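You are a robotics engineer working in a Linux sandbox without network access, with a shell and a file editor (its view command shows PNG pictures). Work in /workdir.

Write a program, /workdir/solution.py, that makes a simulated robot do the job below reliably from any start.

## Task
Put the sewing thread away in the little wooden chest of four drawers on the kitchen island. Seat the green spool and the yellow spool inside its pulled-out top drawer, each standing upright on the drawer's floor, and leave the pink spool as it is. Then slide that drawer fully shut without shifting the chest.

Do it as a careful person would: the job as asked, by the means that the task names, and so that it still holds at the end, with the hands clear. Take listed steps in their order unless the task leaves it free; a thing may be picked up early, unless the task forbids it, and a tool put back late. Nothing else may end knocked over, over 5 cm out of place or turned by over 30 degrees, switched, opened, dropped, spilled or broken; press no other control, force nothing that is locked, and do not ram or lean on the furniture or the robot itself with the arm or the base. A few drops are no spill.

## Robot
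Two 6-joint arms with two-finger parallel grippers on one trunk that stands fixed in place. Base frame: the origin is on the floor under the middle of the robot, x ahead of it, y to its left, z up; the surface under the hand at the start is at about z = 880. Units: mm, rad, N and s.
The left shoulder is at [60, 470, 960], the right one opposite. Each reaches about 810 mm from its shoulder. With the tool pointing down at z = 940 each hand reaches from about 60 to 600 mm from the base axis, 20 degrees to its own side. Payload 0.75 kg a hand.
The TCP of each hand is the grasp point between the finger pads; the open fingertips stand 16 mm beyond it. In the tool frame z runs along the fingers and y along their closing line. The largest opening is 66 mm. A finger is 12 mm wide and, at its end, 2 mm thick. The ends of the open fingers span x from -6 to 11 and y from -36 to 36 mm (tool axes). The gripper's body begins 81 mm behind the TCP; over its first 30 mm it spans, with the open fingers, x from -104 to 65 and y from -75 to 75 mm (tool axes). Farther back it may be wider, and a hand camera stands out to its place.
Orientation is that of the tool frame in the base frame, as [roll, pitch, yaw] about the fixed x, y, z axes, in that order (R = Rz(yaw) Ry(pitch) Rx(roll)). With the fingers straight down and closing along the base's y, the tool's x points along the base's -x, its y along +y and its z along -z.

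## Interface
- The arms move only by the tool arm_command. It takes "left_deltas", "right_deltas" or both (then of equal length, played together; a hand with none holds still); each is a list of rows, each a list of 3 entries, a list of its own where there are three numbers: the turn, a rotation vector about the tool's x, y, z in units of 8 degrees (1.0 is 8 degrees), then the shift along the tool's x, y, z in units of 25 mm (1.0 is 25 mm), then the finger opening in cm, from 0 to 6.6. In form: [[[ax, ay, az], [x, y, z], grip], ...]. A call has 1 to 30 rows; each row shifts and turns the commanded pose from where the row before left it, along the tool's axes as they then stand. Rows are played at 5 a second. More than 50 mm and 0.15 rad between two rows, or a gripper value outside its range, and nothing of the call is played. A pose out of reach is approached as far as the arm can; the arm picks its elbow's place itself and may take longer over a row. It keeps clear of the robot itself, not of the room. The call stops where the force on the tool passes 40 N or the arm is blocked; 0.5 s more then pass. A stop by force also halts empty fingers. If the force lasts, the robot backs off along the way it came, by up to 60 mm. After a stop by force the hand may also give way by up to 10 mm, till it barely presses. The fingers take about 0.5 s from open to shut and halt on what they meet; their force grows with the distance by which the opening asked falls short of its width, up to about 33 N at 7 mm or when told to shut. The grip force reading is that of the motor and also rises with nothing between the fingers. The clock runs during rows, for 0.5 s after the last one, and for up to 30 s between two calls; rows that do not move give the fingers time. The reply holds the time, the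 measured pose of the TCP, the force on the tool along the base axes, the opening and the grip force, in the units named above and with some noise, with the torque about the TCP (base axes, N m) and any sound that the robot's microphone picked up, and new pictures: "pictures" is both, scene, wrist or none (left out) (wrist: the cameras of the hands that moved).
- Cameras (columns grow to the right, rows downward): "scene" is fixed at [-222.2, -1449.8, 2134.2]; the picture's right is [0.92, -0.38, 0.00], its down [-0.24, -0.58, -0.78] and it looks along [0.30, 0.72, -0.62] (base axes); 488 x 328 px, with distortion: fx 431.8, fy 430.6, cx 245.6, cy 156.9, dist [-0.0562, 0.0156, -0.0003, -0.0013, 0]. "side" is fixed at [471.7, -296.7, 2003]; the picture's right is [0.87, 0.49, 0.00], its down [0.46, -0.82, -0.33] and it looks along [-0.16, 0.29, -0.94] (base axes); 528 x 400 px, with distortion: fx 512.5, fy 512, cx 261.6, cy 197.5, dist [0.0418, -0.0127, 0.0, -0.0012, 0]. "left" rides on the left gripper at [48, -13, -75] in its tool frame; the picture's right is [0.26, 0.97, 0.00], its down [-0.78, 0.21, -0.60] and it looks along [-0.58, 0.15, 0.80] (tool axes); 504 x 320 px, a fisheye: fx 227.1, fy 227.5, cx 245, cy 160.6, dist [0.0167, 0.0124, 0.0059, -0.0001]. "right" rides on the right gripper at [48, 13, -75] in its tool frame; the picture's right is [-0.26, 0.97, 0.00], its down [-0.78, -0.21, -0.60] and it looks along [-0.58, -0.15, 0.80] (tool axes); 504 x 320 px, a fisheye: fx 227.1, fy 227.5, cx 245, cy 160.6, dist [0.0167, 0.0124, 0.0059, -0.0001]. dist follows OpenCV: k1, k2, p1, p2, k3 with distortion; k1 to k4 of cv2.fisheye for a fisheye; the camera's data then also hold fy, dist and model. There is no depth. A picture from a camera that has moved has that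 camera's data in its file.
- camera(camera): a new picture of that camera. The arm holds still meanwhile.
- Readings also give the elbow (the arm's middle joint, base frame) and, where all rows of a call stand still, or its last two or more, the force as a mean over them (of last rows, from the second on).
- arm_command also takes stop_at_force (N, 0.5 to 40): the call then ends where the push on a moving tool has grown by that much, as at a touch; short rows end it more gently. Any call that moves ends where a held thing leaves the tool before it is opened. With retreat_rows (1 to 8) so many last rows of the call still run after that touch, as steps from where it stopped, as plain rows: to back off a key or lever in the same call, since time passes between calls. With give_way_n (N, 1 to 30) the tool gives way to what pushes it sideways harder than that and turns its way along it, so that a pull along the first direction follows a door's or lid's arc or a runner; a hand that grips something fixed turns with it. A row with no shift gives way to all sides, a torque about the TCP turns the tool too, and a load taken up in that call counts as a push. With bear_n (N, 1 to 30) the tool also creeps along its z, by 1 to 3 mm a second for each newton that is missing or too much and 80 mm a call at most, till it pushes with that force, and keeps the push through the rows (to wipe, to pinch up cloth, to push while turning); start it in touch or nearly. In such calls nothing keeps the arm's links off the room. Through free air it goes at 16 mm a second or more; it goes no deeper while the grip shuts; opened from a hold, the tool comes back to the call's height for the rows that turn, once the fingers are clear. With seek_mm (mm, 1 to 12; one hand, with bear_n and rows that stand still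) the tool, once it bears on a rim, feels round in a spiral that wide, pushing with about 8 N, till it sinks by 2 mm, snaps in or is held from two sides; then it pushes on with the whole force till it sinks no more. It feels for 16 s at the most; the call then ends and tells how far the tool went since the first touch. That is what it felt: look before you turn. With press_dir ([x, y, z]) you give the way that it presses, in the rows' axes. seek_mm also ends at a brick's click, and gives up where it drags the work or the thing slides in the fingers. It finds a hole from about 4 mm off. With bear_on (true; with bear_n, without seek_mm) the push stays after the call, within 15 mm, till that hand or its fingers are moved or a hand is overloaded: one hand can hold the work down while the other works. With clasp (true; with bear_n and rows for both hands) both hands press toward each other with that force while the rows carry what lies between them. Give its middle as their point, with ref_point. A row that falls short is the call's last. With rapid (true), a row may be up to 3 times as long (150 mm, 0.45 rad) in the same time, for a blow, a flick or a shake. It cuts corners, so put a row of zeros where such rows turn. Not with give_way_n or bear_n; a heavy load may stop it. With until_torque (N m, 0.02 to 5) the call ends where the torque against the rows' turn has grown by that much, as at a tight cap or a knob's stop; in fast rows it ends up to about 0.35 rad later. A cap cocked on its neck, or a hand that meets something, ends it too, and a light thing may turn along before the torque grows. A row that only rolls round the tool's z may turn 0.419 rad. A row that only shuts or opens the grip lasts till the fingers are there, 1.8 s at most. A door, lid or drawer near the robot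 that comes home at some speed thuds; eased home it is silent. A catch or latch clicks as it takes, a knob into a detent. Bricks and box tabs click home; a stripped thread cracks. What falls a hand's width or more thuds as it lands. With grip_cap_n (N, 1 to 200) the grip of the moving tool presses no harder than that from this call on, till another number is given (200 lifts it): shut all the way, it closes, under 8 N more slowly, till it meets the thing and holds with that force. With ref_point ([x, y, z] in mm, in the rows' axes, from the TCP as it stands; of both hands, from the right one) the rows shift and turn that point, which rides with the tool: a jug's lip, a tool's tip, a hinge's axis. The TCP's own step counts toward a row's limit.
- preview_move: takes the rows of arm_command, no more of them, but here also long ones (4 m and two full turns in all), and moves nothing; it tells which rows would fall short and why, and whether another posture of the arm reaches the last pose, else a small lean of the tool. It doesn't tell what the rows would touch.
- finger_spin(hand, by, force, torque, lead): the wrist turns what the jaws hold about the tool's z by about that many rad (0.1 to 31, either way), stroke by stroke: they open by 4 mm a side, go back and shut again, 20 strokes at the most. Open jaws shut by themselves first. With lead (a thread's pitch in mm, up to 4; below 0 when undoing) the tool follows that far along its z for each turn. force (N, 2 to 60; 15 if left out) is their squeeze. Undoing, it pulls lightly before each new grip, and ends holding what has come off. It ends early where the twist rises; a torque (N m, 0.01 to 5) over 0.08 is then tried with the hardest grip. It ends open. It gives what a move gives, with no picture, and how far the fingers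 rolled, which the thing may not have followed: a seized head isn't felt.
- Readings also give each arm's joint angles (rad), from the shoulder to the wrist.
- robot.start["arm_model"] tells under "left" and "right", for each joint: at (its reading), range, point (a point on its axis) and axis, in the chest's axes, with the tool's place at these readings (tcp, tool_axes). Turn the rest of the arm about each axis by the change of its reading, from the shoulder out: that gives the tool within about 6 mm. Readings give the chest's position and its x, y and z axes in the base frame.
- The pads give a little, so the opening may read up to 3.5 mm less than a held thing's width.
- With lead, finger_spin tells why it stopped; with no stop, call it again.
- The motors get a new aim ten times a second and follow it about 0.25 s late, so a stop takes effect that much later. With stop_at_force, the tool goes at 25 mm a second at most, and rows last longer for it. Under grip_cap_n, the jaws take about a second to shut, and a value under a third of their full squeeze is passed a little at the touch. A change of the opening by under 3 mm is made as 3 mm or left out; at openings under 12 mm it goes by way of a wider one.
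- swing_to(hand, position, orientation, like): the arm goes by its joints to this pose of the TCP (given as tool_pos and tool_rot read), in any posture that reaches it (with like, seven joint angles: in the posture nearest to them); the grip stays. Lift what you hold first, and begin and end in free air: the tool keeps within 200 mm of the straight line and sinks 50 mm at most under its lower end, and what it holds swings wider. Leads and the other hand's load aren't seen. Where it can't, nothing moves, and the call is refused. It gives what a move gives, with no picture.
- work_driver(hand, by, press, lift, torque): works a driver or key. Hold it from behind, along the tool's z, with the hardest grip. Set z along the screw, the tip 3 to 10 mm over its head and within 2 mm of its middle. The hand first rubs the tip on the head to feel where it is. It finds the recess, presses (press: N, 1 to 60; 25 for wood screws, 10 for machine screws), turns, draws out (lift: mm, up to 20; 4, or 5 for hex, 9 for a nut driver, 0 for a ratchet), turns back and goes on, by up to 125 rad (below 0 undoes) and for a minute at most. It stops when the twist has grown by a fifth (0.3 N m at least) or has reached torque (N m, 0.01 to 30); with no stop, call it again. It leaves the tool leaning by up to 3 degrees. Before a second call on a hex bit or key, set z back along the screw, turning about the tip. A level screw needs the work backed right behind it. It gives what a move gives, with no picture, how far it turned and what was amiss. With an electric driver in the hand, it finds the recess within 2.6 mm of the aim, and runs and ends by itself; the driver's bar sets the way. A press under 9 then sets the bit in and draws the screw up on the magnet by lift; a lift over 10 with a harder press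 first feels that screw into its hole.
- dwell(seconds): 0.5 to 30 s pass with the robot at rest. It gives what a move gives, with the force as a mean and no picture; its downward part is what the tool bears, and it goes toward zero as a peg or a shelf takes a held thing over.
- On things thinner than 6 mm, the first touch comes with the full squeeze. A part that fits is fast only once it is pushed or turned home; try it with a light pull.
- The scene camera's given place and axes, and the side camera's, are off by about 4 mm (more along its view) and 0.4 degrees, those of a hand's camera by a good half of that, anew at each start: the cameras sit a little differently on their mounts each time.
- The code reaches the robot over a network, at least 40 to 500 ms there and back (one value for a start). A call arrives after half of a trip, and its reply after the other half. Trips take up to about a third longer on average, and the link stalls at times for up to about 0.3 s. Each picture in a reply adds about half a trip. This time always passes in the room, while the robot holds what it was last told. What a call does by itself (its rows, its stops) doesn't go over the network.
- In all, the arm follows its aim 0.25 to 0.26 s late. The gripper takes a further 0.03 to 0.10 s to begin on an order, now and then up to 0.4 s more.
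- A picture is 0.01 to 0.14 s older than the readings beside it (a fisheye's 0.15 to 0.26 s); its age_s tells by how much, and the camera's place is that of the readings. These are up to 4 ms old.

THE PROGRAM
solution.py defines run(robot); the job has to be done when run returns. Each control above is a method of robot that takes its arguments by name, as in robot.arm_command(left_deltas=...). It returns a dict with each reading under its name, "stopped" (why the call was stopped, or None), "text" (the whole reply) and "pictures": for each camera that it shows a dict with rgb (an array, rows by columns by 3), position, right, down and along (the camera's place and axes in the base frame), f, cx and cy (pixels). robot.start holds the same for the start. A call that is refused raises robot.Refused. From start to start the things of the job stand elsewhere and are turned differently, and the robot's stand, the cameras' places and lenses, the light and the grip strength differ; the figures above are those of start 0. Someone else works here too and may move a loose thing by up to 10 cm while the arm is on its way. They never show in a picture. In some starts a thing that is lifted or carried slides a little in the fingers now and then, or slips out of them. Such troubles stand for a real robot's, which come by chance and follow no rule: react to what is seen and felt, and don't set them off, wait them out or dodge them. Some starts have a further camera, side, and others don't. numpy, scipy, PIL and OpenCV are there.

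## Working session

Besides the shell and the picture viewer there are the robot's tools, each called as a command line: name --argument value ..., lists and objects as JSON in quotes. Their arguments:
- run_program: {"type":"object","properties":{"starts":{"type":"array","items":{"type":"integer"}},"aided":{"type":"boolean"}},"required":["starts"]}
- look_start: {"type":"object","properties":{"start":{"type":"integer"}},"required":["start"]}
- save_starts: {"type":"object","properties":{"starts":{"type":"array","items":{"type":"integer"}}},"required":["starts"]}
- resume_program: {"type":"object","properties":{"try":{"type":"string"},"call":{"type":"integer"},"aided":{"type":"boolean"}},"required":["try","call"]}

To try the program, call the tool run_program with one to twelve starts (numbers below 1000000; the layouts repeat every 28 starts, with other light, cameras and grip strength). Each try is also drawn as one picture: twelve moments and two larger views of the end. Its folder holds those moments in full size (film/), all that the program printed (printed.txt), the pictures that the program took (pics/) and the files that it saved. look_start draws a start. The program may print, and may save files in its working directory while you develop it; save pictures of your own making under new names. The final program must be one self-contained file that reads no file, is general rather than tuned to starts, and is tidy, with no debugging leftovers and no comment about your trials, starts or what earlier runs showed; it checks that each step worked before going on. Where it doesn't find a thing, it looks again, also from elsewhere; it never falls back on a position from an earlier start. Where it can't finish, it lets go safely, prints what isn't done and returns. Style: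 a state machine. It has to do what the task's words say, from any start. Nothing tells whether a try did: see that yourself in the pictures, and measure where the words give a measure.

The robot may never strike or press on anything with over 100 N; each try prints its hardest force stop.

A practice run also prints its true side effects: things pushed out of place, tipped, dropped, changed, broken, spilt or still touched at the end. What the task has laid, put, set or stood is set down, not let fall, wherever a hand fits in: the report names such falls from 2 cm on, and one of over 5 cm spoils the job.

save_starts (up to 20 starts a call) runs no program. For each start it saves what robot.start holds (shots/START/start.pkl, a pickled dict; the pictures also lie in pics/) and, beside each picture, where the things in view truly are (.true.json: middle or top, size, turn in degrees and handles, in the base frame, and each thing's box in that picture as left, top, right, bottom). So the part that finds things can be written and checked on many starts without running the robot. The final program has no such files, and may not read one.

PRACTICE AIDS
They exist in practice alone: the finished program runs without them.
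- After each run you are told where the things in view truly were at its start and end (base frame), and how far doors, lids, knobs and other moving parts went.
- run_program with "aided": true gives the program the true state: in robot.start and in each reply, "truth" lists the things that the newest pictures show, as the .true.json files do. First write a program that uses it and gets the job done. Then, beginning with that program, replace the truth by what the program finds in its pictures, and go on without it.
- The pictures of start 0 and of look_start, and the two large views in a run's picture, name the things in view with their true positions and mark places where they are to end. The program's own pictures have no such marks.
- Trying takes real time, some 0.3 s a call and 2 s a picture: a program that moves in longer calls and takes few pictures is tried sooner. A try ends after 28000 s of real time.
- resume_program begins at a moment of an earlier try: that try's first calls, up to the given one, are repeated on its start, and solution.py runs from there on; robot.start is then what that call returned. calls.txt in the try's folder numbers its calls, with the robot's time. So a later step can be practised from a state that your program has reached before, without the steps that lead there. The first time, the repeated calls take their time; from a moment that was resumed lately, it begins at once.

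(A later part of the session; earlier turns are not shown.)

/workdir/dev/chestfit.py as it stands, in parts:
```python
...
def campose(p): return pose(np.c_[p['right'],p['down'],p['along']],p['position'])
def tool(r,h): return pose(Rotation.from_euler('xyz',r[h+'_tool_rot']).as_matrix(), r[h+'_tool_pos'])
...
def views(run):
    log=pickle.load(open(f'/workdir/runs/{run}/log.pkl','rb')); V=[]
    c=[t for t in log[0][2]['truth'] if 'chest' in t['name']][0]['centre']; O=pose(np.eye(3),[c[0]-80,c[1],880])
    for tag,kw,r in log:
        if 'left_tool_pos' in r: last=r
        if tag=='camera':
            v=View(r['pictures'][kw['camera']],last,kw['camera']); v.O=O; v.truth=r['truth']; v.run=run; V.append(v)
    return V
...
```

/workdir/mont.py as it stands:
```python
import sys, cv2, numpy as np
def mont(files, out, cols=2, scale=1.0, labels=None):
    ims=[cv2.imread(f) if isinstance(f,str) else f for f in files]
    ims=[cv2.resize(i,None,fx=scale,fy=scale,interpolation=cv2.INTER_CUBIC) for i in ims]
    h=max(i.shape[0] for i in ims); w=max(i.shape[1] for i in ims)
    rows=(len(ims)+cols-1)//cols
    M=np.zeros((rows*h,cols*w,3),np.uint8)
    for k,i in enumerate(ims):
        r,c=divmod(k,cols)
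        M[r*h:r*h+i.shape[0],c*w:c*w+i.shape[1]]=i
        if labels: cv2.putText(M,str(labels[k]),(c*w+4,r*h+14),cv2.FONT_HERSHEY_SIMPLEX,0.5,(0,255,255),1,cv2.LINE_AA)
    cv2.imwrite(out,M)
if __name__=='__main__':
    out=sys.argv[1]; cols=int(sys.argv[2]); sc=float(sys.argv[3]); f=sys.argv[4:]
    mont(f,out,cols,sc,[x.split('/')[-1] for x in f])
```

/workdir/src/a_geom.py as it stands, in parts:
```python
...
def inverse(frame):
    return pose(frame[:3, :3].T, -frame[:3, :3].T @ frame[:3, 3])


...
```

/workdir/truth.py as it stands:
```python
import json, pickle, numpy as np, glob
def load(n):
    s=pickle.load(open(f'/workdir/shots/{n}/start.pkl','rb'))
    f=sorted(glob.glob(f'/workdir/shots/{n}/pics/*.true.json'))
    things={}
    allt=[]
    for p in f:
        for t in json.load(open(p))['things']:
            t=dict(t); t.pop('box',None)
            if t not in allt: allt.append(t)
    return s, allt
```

View /workdir/start0/pics/000_side.png

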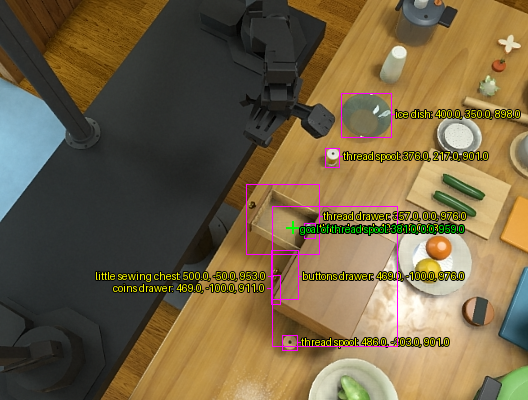

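View /workdir/v/005_start11.png

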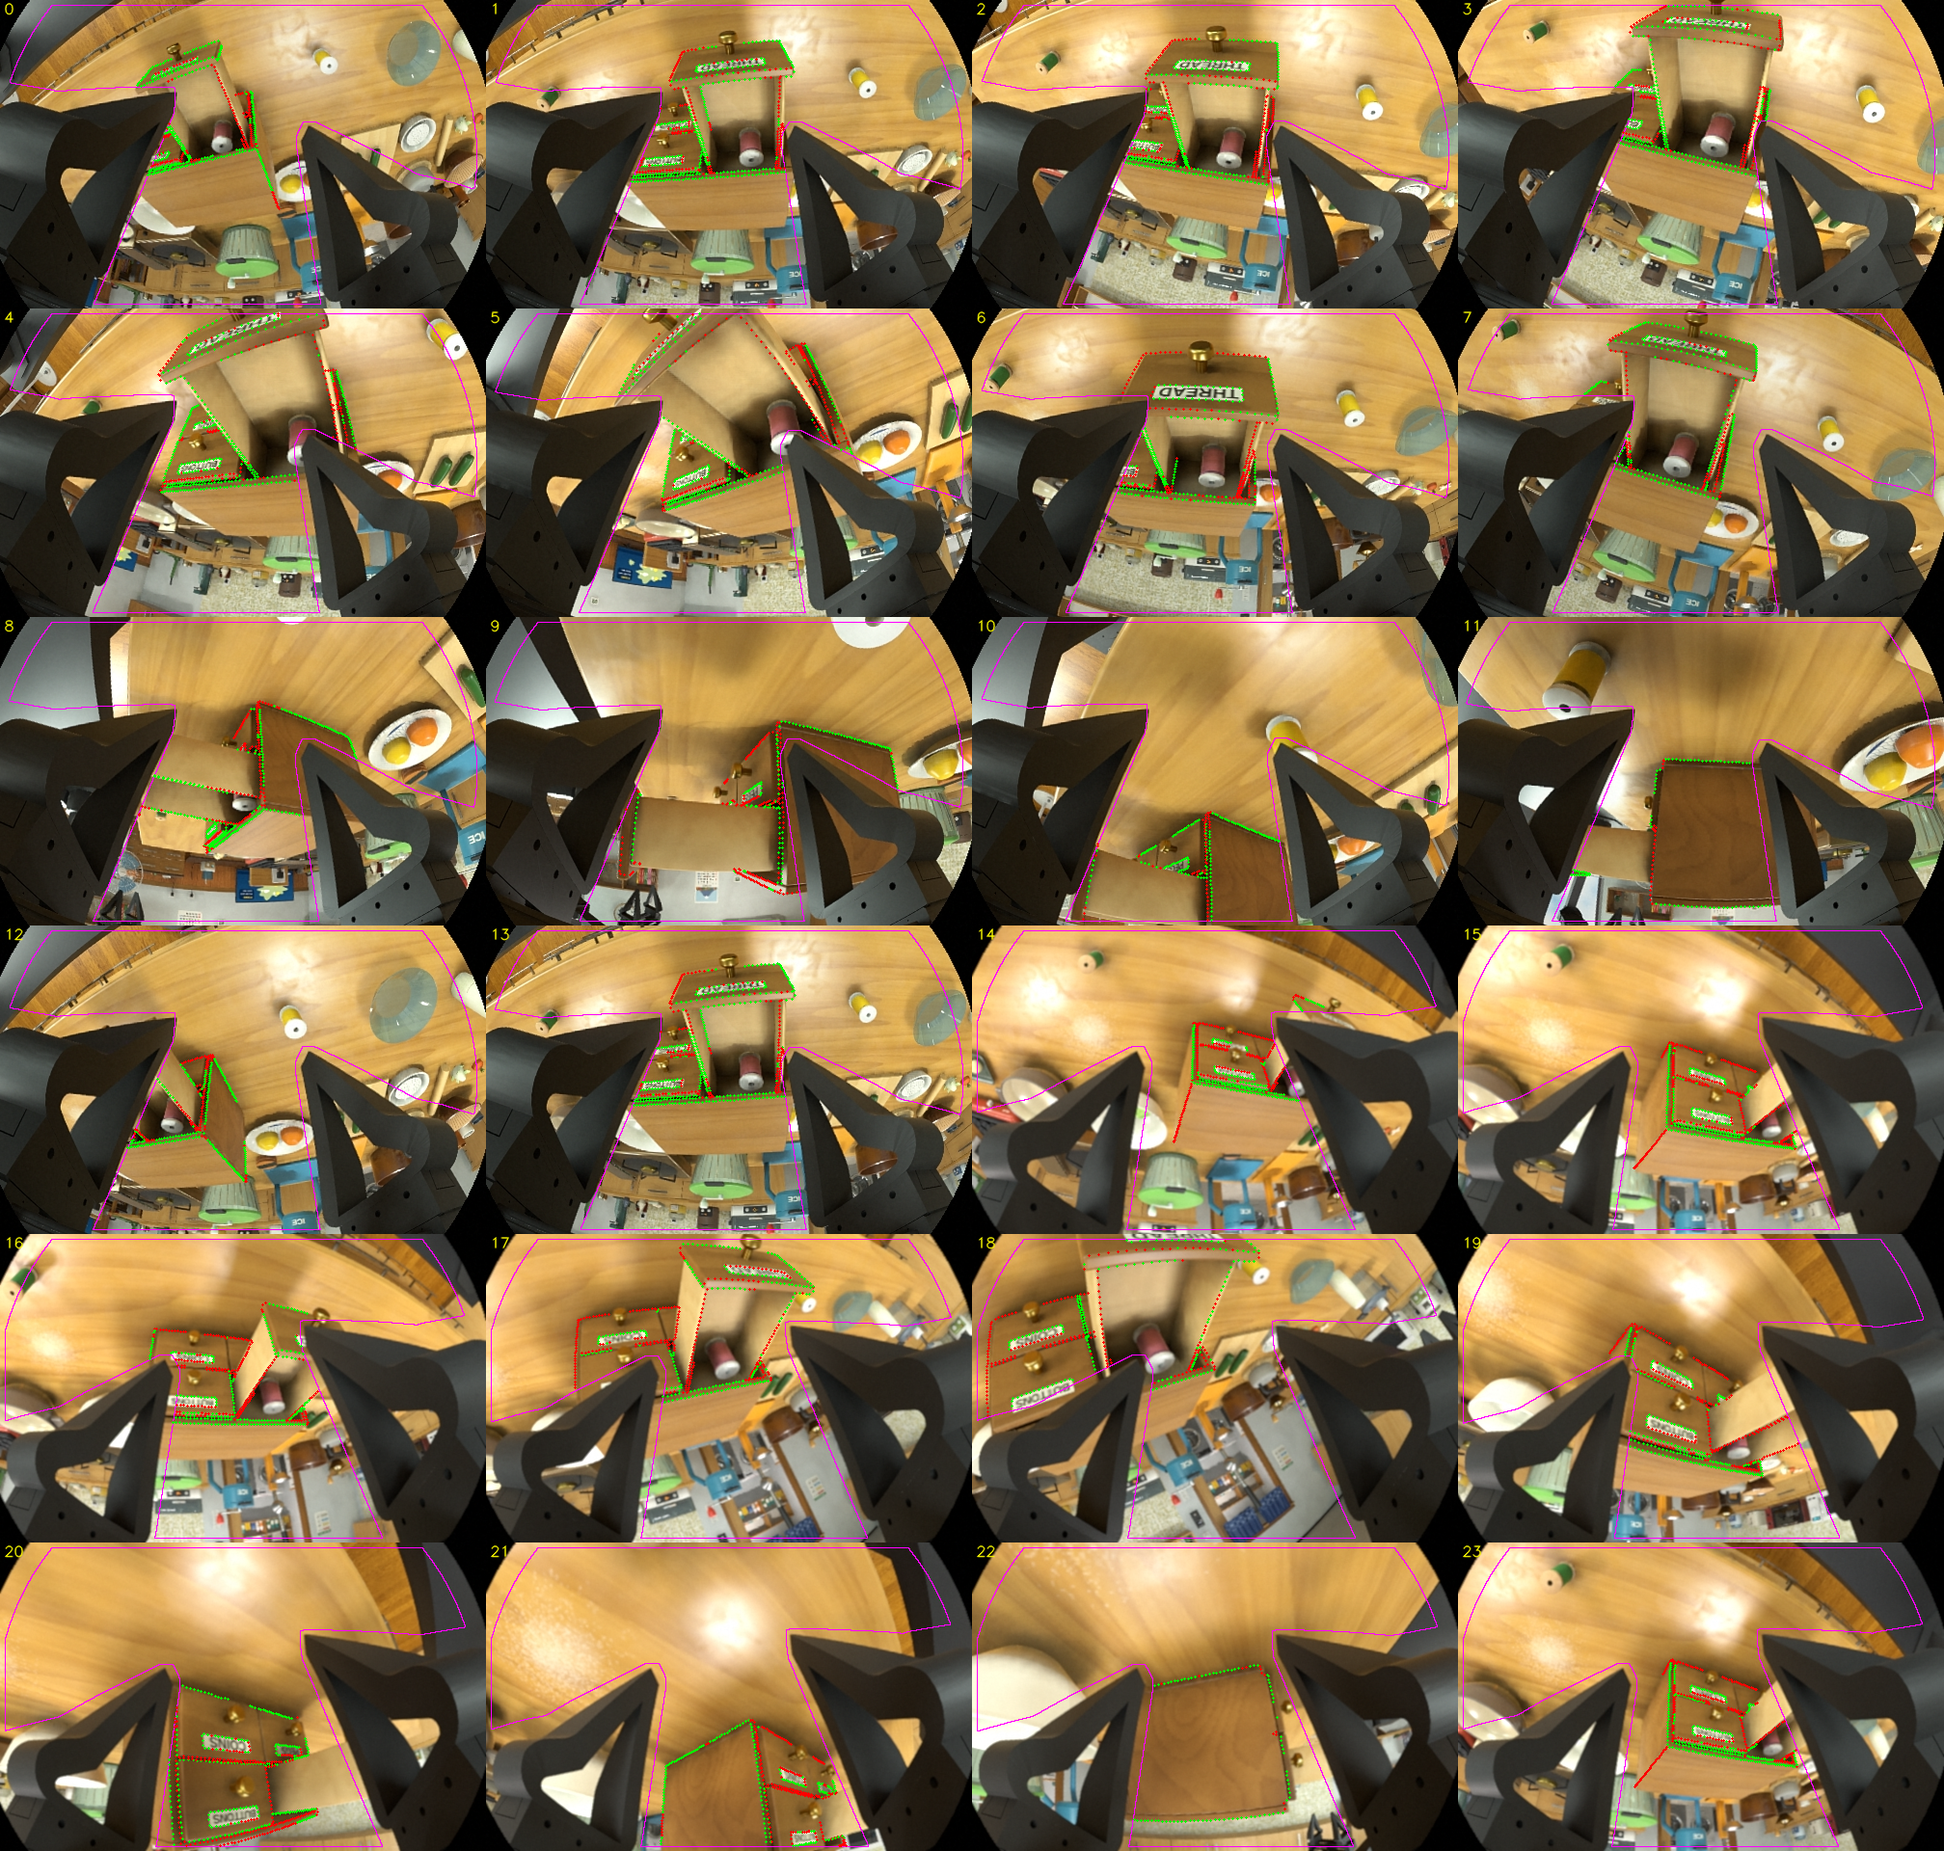

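```bash
cd /workdir && python3 -c "
import pickle,sys
sys.path.insert(0,'dev')
from chestfit import *
P,V=pickle.load(open('v/all2.pkl','rb'))
print({k:round(v,2) for k,v in P.items()}, len(V))
for t in V[0].truth: print(t)
print(V[0].r['text'])
from truth import load
for n in range(28):
    s,th=load(n)
    c=[t for t in th if 'chest' in t['name']][0]['centre']
    o=np.array([c[0]-80,c[1],880])
    d={}
    for t in th:
        if 'spool' in t['name']: d[t['name']]=(np.array(t.get('centre',t.get('top')))-o)[:2].round(0)
    print(n,o[:2],d)
"; cat dev/t9.py | head -50
```

```text
{'tf': np.float64(7.94), 'wf': np.float64(48.16), 'z0': np.float64(71.51), 'z1': np.float64(135.72), 'lw': np.float64(28.14), 'l0': np.float64(114.46), 'l1': np.float64(128.26), 'wi': np.float64(41.02), 'wo': np.float64(44.56), 'zb': np.float64(75.3), 'zt': np.float64(126.09), 'tb': np.float64(6.35), 'dz': np.float64(65.23), 'ts': np.float64(7.88), 'W': np.float64(105.74), 'H': np.float64(145.16), 'Dp': np.float64(160.21)} 145
{'name': 'thread spool', 'centre': [331.0, -281.0, 901.0], 'size': [28.0, 28.0, 43.0], 'yaw': 100.0, 'tilt': 0, 'foot_top_z': [880.0, 923.0]}
{'name': 'thread drawer', 'top': [381.0, 50.0, 959.0], 'size': [78.0, 138.0], 'yaw': -90.0}
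{'name': 'thread spool', 'centre': [387.0, 235.0, 901.0], 'size': [28.0, 28.0, 43.0], 'yaw': 30.0, 'tilt': 0, 'foot_top_z': [880.0, 923.0]}
{'name': 'thread drawer', 'centre': [357.0, 50.0, 976.0], 'handles': [[284.0, 50.0, 978.0]], 'moves': 'slides', 'axis': [-1.0, 0.0, 0.0], 'now': 112.0, 'shut_open': [0.0, 112.0]}
{'name': 'thread spool', 'centre': [421.0, 58.0, 981.0], 'size': [28.0, 28.0, 43.0], 'yaw': -180.0, 'tilt': 0, 'foot_top_z': [960.0, 1003.0]}
{'name': 'buttons drawer', 'centre': [469.0, -50.0, 976.0], 'handles': [[396.0, -50.0, 978.0]], 'moves': 'slides', 'axis': [-1.0, 0.0, 0.0], 'now': 0.0, 'shut_open': [0.0, 112.0]}
{'name': 'pegs drawer', 'centre': [469.0, 50.0, 911.0], 'handles': [[396.0, 50.0, 913.0]], 'moves': 'slides', 'axis': [-1.0, 0.0, 0.0], 'now': 0.0, 'shut_open': [0.0, 112.0]}
{'name': 'little sewing chest', 'centre': [500.0, 0.0, 953.0], 'size': [212.0, 160.0, 146.0], 'yaw': -90.0, 'tilt': 0, 'foot_top_z': [880.0, 1026.0]}
{'name': 'coins drawer', 'centre': [469.0, -50.0, 911.0], 'handles': [[396.0, -50.0, 913.0]], 'moves': 'slides', 'axis': [-1.0, 0.0, 0.0], 'now': 0.0, 'shut_open': [0.0, 112.0]}
{'name': 'ice dish', 'centre': [400.0, 400.0, 898.0], 'size': [120.0, 114.0, 37.0], 'yaw': 90.0, 'tilt': 0, 'foot_top_z': [880.0, 917.0]}
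{'name': 'tableware top drawer', 'centre': [390.0, -220.0, 748.0], 'handles': [[239.0, -220.0, 790.0]], 'moves': 'slides', 'axis': [-1.0, 0.0, 0.0], 'now': 0.0, 'shut_open': [0.0, 276.0]}
{'name': 'seasoning top drawer', 'centre': [388.0, 220.0, 729.0], 'handles': [[239.0, 220.0, 790.0]], 'moves': 'slides', 'axis': [-1.0, 0.0, 0.0], 'now': 0.0, 'shut_open': [0.0, 276.0]}
{'name': 'noodle bowl', 'centre': [645.0, -200.0, 921.0], 'size': [172.0, 164.0, 81.0], 'yaw': 90.0, 'tilt': 0, 'foot_top_z': [880.0, 961.0]}
{'name': 'lettuce heart', 'centre': [644.0, -212.0, 899.0], 'size': [45.0, 80.0, 30.0], 'yaw': 89.0, 'tilt': 27, 'foot_top_z': [871.0, 926.0]}
time: 6.0
left_tool_pos: [300.1, 130.6, 1150.7]
left_tool_rot: [3.14, 0.087, 2.613]
left_ft_force: [-10.9, 17.8, -17.0]
left_ft_torque: [-0.3, -0.14, 0.03]
left_opening: 66.0
left_finger_force: 0.1
left_joint angles: [0.974, 0.209, 0.0, 0.991, -0.04, 1.862, 0.433]
left_elbow: [128.0, 370.1, 1241.1]
right_tool_pos: [279.9, -329.4, 1127.8]
right_tool_rot: [3.133, 0.169, -2.619]
right_ft_force: [7.2, 5.9, 6.5]
right_ft_torque: [-0.13, 0.13, -0.02]
right_opening: 66.0
right_finger_force: 0.0
right_joint angles: [0.567, -0.41, 0.0, 1.759, 0.002, 1.625, 0.044]
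right_elbow: [5.1, -504.9, 1259.2]
left joints allow a turn about the tool's z of: [3.491, -2.618]
chest position: [0.0, 0.0, 959.9]
chest axes: [[1.0, 0.0, 0.0], [0.0, 1.0, 0.0], [0.0, 0.0, 1.0]]
0 [420. -50.] {'thread spool': array([ 1., 58.])}
1 [420. -50.] {'thread spool': array([ 1., 58.])}
2 [470.  50.] {'thread spool': array([ 1., 58.])}
3 [420.   0.] {'thread spool': array([ 1., 58.])}
4 [420. -50.] {'thread spool': array([ 1., 58.])}
5 [470.   0.] {'thread spool': array([ 1., 58.])}
6 [470.   0.] {'thread spool': array([ 1., 58.])}
7 [420. -50.] {'thread spool': array([ 1., 58.])}
8 [470.   0.] {'thread spool': array([ 1., 58.])}
9 [420.   0.] {'thread spool': array([ 1., 58.])}
10 [470.   0.] {'thread spool': array([ 1., 58.])}
11 [420.   0.] {'thread spool': array([ 1., 58.])}
12 [420.   0.] {'thread spool': array([ 1., 58.])}
13 [420.   0.] {'thread spool': array([ 1., 58.])}
14 [420. -50.] {'thread spool': array([ 1., 58.])}
15 [420.  50.] {'thread spool': array([ 1., 58.])}
16 [420. -50.] {'thread spool': array([ 1., 58.])}
17 [420. -50.] {'thread spool': array([ 1., 58.])}
18 [420.   0.] {'thread spool': array([ 1., 58.])}
19 [420.  50.] {'thread spool': array([ 1., 58.])}
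20 [420.   0.] {'thread spool': array([ 1., 58.])}
21 [420.   0.] {'thread spool': array([ 1., 58.])}
22 [470.   0.] {'thread spool': array([ 1., 58.])}
23 [420. -50.] {'thread spool': array([ 1., 58.])}
24 [470.  50.] {'thread spool': array([ 1., 58.])}
25 [420.  50.] {'thread spool': array([ 1., 58.])}
26 [420.   0.] {'thread spool': array([ 1., 58.])}
27 [420.   0.] {'thread spool': array([ 1., 58.])}
from chestfit import *
from truth import load
from mont import mont
ims=[]; rows=[]
for n in range(40):
    s,T=load(n)
    for h,col in (('left','y'),('right','g')):
        p=s['pictures'][h]; v=View(p,s,h)
        tj=json.load(open(f'/workdir/shots/{n}/pics/000_{h}.true.json'))['things']
        rgb=cv2.GaussianBlur(p['rgb'].astype(np.float32),(0,0),.7)
        a=np.log((rgb[...,1]+10)/(rgb[...,0]+10)); b=np.log((rgb[...,2]+10)/(rgb[...,1]+10))
        wood=v.free&(a<-.05)&(b<-.2); a0,b0=np.median(a[wood]),np.median(b[wood])
        for t in tj:
            if 'spool' in t['name'] and 'box' in t and t['centre'][2]<950 and (t['centre'][1]>T[[x['name'] for x in T].index('little sewing chest')]['centre'][1])==(col=='y'):
                x0,y0,x1,y1=t['box']
                if x1-x0<8: continue
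                A=a[y0:y1,x0:x1].ravel(); Bb=b[y0:y1,x0:x1].ravel()
                k=np.argsort(Bb if col=='y' else -A)[:max(3,len(A)//8)]
                rows.append((col,n,a0,b0,np.percentile(b[wood],1),np.median(A[k]),np.median(Bb[k])))
        if n in (2,3,7,9,13,16,22,33) :
            f=np.clip((b0-b)/1.,0,1)*v.free; g=np.clip((a-a0)/.9,0,1)*v.free
            ims+=[p['rgb'][...,::-1],(np.stack([0*f,g,f],-1)*255).astype(np.uint8)] if (h=='left')==(n in(2,9,16,22)) else []
for c in 'yg':
    R=np.array([r[2:] for r in rows if r[0]==c]); print(c,len(R),'a0 b0 b1% a b'); print(np.percentile(R,[0,10,50,90,100],axis=0))
    print('rel',np.percentile(R[:,3]-R[:,0],[0,10,50,90,100]),np.percentile(R[:,4]-R[:,1],[0,10,50,90,100]),np.percentile(R[:,4]/R[:,1],[0,10,50,90,100]))
mont(ims,'/workdir/v/a.png',4,.95)
```

```bash
cd /workdir && cat > dev/layouts.py <<'E'
import sys; sys.path[:0]=['/workdir']
import numpy as np
from truth import load
def layout(n):
    s,th=load(n)
    c=[t for t in th if 'chest' in t['name']][0]['centre']
    o=np.array([c[0]-80,c[1],880])
    sp=[np.array(t['centre'])-o for t in th if 'spool' in t['name'] and 'centre' in t and t['centre'][2]<950]
    sp.sort(key=lambda p:p[1])
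    return o,sp[0][:2],sp[-1][:2],th
if __name__=='__main__':
    for n in range(28):
        o,g,y,th=layout(n); print(n,o[:2],'g',g,'y',y)
    names={}
    for n in range(28):
        o,g,y,th=layout(n)
        for t in th:
            if 'centre' in t and 'size' in t and t['centre'][2]>870 and 'spool' not in t['name']:
                names.setdefault((t['name'],tuple(t['size'])),[]).append(np.array(t['centre'])-o)
    for k,v in names.items():
        v=np.array(v); print(k,len(v),v.min(0),v.max(0))
E
python3 dev/layouts.py
```

```text
0 [420. -50.] g [  66. -153.] y [-44. 267.]
1 [420. -50.] g [-132. -225.] y [-30. 163.]
2 [470.  50.] g [ -16. -156.] y [-39. 138.]
3 [420.   0.] g [ 100. -220.] y [-112.  211.]
4 [420. -50.] g [ -50. -197.] y [-81. 260.]
5 [470.   0.] g [-121. -122.] y [ 28. 190.]
6 [470.   0.] g [ -37. -293.] y [-44. 143.]
7 [420. -50.] g [ 106. -151.] y [-106.  182.]
8 [470.   0.] g [ -38. -254.] y [ 95. 165.]
9 [420.   0.] g [ -77. -165.] y [-96.  94.]
10 [470.   0.] g [ -14. -319.] y [ 75. 148.]
11 [420.   0.] g [ -89. -281.] y [-33. 235.]
12 [420.   0.] g [  10. -197.] y [ 22. 248.]
13 [420.   0.] g [-79. -86.] y [-20. 266.]
14 [420. -50.] g [ -76. -317.] y [-34. 246.]
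15 [420.  50.] g [-100. -233.] y [-52. 183.]
16 [420. -50.] g [  29. -258.] y [-96.  96.]
17 [420. -50.] g [ -80. -280.] y [-26. 171.]
18 [420.   0.] g [  68. -181.] y [-34. 221.]
19 [420.  50.] g [ -77. -158.] y [  9. 215.]
20 [420.   0.] g [ -78. -141.] y [-76. 187.]
21 [420.   0.] g [  49. -155.] y [-71. 185.]
22 [470.   0.] g [-93. -41.] y [-106.  107.]
23 [420. -50.] g [-106.  -61.] y [ 39. 228.]
24 [470.  50.] g [  58. -203.] y [-74. 100.]
25 [420.  50.] g [-129.  -74.] y [-75. 262.]
26 [420.   0.] g [ -76. -232.] y [-59. 182.]
27 [420.   0.] g [ -34. -304.] y [ 29. 160.]
('ice dish', (120.0, 114.0, 37.0)) 28 [-20. 400.  18.] [-20. 400.  18.]
('little sewing chest', (212.0, 160.0, 146.0)) 28 [80.  0. 73.] [80.  0. 73.]
('takoyaki dumpling', (36.0, 36.0, 34.0)) 25 [ 198. -803.   18.] [ 214. -664.   21.]
('oblong plate', (220.0, 105.0, 16.0)) 6 [ 210. -730.    8.] [ 210. -730.    8.]
('lettuce heart', (45.0, 80.0, 30.0)) 15 [ 224. -212.   18.] [ 224. -177.   19.]
('noodle bowl', (172.0, 164.0, 81.0)) 12 [ 225. -200.   41.] [ 225. -200.   41.]
('yuzu half', (56.0, 56.0, 29.0)) 7 [260. 132.  22.] [260. 132.  22.]
('mandarin half', (56.0, 56.0, 29.0)) 9 [260. 188.  22.] [260. 188.  22.]
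('white radish piece', (49.0, 49.0, 99.0)) 10 [-20. 550.  50.] [-20. 550.  50.]
('pickling cucumber', (24.0, 105.0, 24.0)) 4 [251. 298.  23.] [251. 344.  23.]
('button', (22.0, 21.0, 4.0)) 6 [ 73. -50.  82.] [ 73. -50.  82.]
('small plate', (160.0, 152.0, 23.0)) 2 [260. 160.  11.] [260. 160.  11.]
('clay hot pot', (244.0, 192.0, 71.0)) 1 [ 235. -440.   35.] [ 235. -440.   35.]
```

```bash
cd /workdir && python3 -c "
import sys; sys.path[:0]=['dev']
from chestfit import *
from truth import load
s,_=load(0)
print(json.dumps(s['arm_model']['left'])[:1500])
print({k:(v if k!='rgb' else v.shape) for k,v in s['pictures']['left'].items()})
for n in range(0,40,5):
    s,_=load(n); print(s['left_tool_pos'],s['right_tool_pos'],s['chest position'], (inverse(tool(s,'left'))@campose(s['pictures']['left']))[:3,3])
V=views('005_start11')
print(np.array([v.mount[:3,3] for v in V]).T)
"
```

```text
{"at": [1.04091, 0.14905, 0.0, 1.29277, 0.00017, 1.71217, 1.04022], "range": [[-3.05433, 3.05433], [-1.81514, 1.22173], [0.0, 0.0], [0.03491, 3.10669], [-3.05433, 3.05433], [-1.8326, 2.19911], [-3.05433, 3.05433]], "point": [[60.0, 470.0, -48.0], [60.0, 470.0, 0.0], [60.0, 470.0, 0.0], [112.3, 380.7, 287.8], [212.5, 209.6, 313.5], [262.7, 124.0, 326.4], [262.0, 125.1, 221.6]], "axis": [[0.0, 0.0, -1.0], [0.8629, 0.5054, 0.0], [0.0, 0.0, 0.0], [0.8629, 0.5054, 0.0], [-0.5012, 0.8557, -0.1285], [0.8629, 0.5054, -0.0002], [0.0065, -0.0107, 0.9999]], "slides": [false, false, false, false, false, false, false], "tcp": [261.4, 126.2, 126.7], "tool_axes": [[-1.0, -0.0001, 0.0057], [0.0, 0.9999, 0.0107], [-0.0057, 0.0107, -0.9999]]}
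{'position': array([ 214.4,  112.5, 1160.8]), 'right': array([-0.26,  0.97,  0.01]), 'down': array([0.78, 0.2 , 0.59]), 'along': array([ 0.57,  0.16, -0.81]), 'f': 227.1, 'cx': 245.0, 'cy': 160.6, 'fy': 227.5, 'dist': array([ 0.02,  0.01,  0.01, -0.  ]), 'model': 'fisheye', 'age_s': 0.19, 'rgb': (320, 504, 3)}
[261.1, 126.2, 1086.8] [329.2, -716.1, 1074.5] [-0.1, 0.2, 959.9] [ 47.06 -12.95 -73.91]
[344.6, 238.1, 1087.6] [278.9, -81.1, 1117.3] [0.0, -0.0, 960.0] [ 47.8  -12.91 -74.07]
[268.4, 110.9, 1087.0] [271.3, -102.5, 1086.4] [-0.1, 0.1, 960.0] [ 47.68 -12.29 -73.9 ]
[307.1, 177.0, 1128.8] [280.8, -73.6, 1085.7] [-0.1, -0.0, 960.0] [ 47.31 -12.33 -74.21]
[293.6, 198.3, 1126.9] [270.3, -105.8, 1086.9] [0.0, -0.2, 960.1] [ 47.79 -12.73 -74.35]
[313.7, 276.9, 1154.5] [300.6, -469.8, 1158.0] [0.1, 0.1, 960.2] [ 47.67 -12.26 -74.09]
[348.8, 231.9, 1087.2] [278.4, -82.9, 1086.2] [0.1, 0.0, 960.0] [ 47.78 -12.59 -74.35]
[277.1, 86.6, 1086.1] [314.8, -161.2, 1087.1] [0.0, 0.1, 960.0] [ 47.81 -12.7  -74.03]
[[ 47.66  47.86  47.7   47.92  47.72  48.01  47.79  47.73  48.07  48.44  47.69  48.74  47.68  47.96  47.68  47.95  47.75  48.09  47.8   48.27  48.22  47.74  48.52
   47.76]
 [-12.71 -12.58 -12.08 -12.47 -12.22 -12.41 -12.77 -12.79 -12.37 -12.28 -12.6  -12.49 -12.4  -12.56  12.05  12.17  11.93  12.22  11.76  12.1   11.93  11.96  12.1
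   12.54]
 [-73.74 -74.07 -74.08 -74.25 -74.19 -74.03 -74.18 -74.44 -73.87 -74.39 -73.96 -74.34 -73.97 -74.03 -74.31 -74.28 -74.13 -74.11 -74.57 -73.95 -74.17 -74.25 -74.5
  -74.22]]
```

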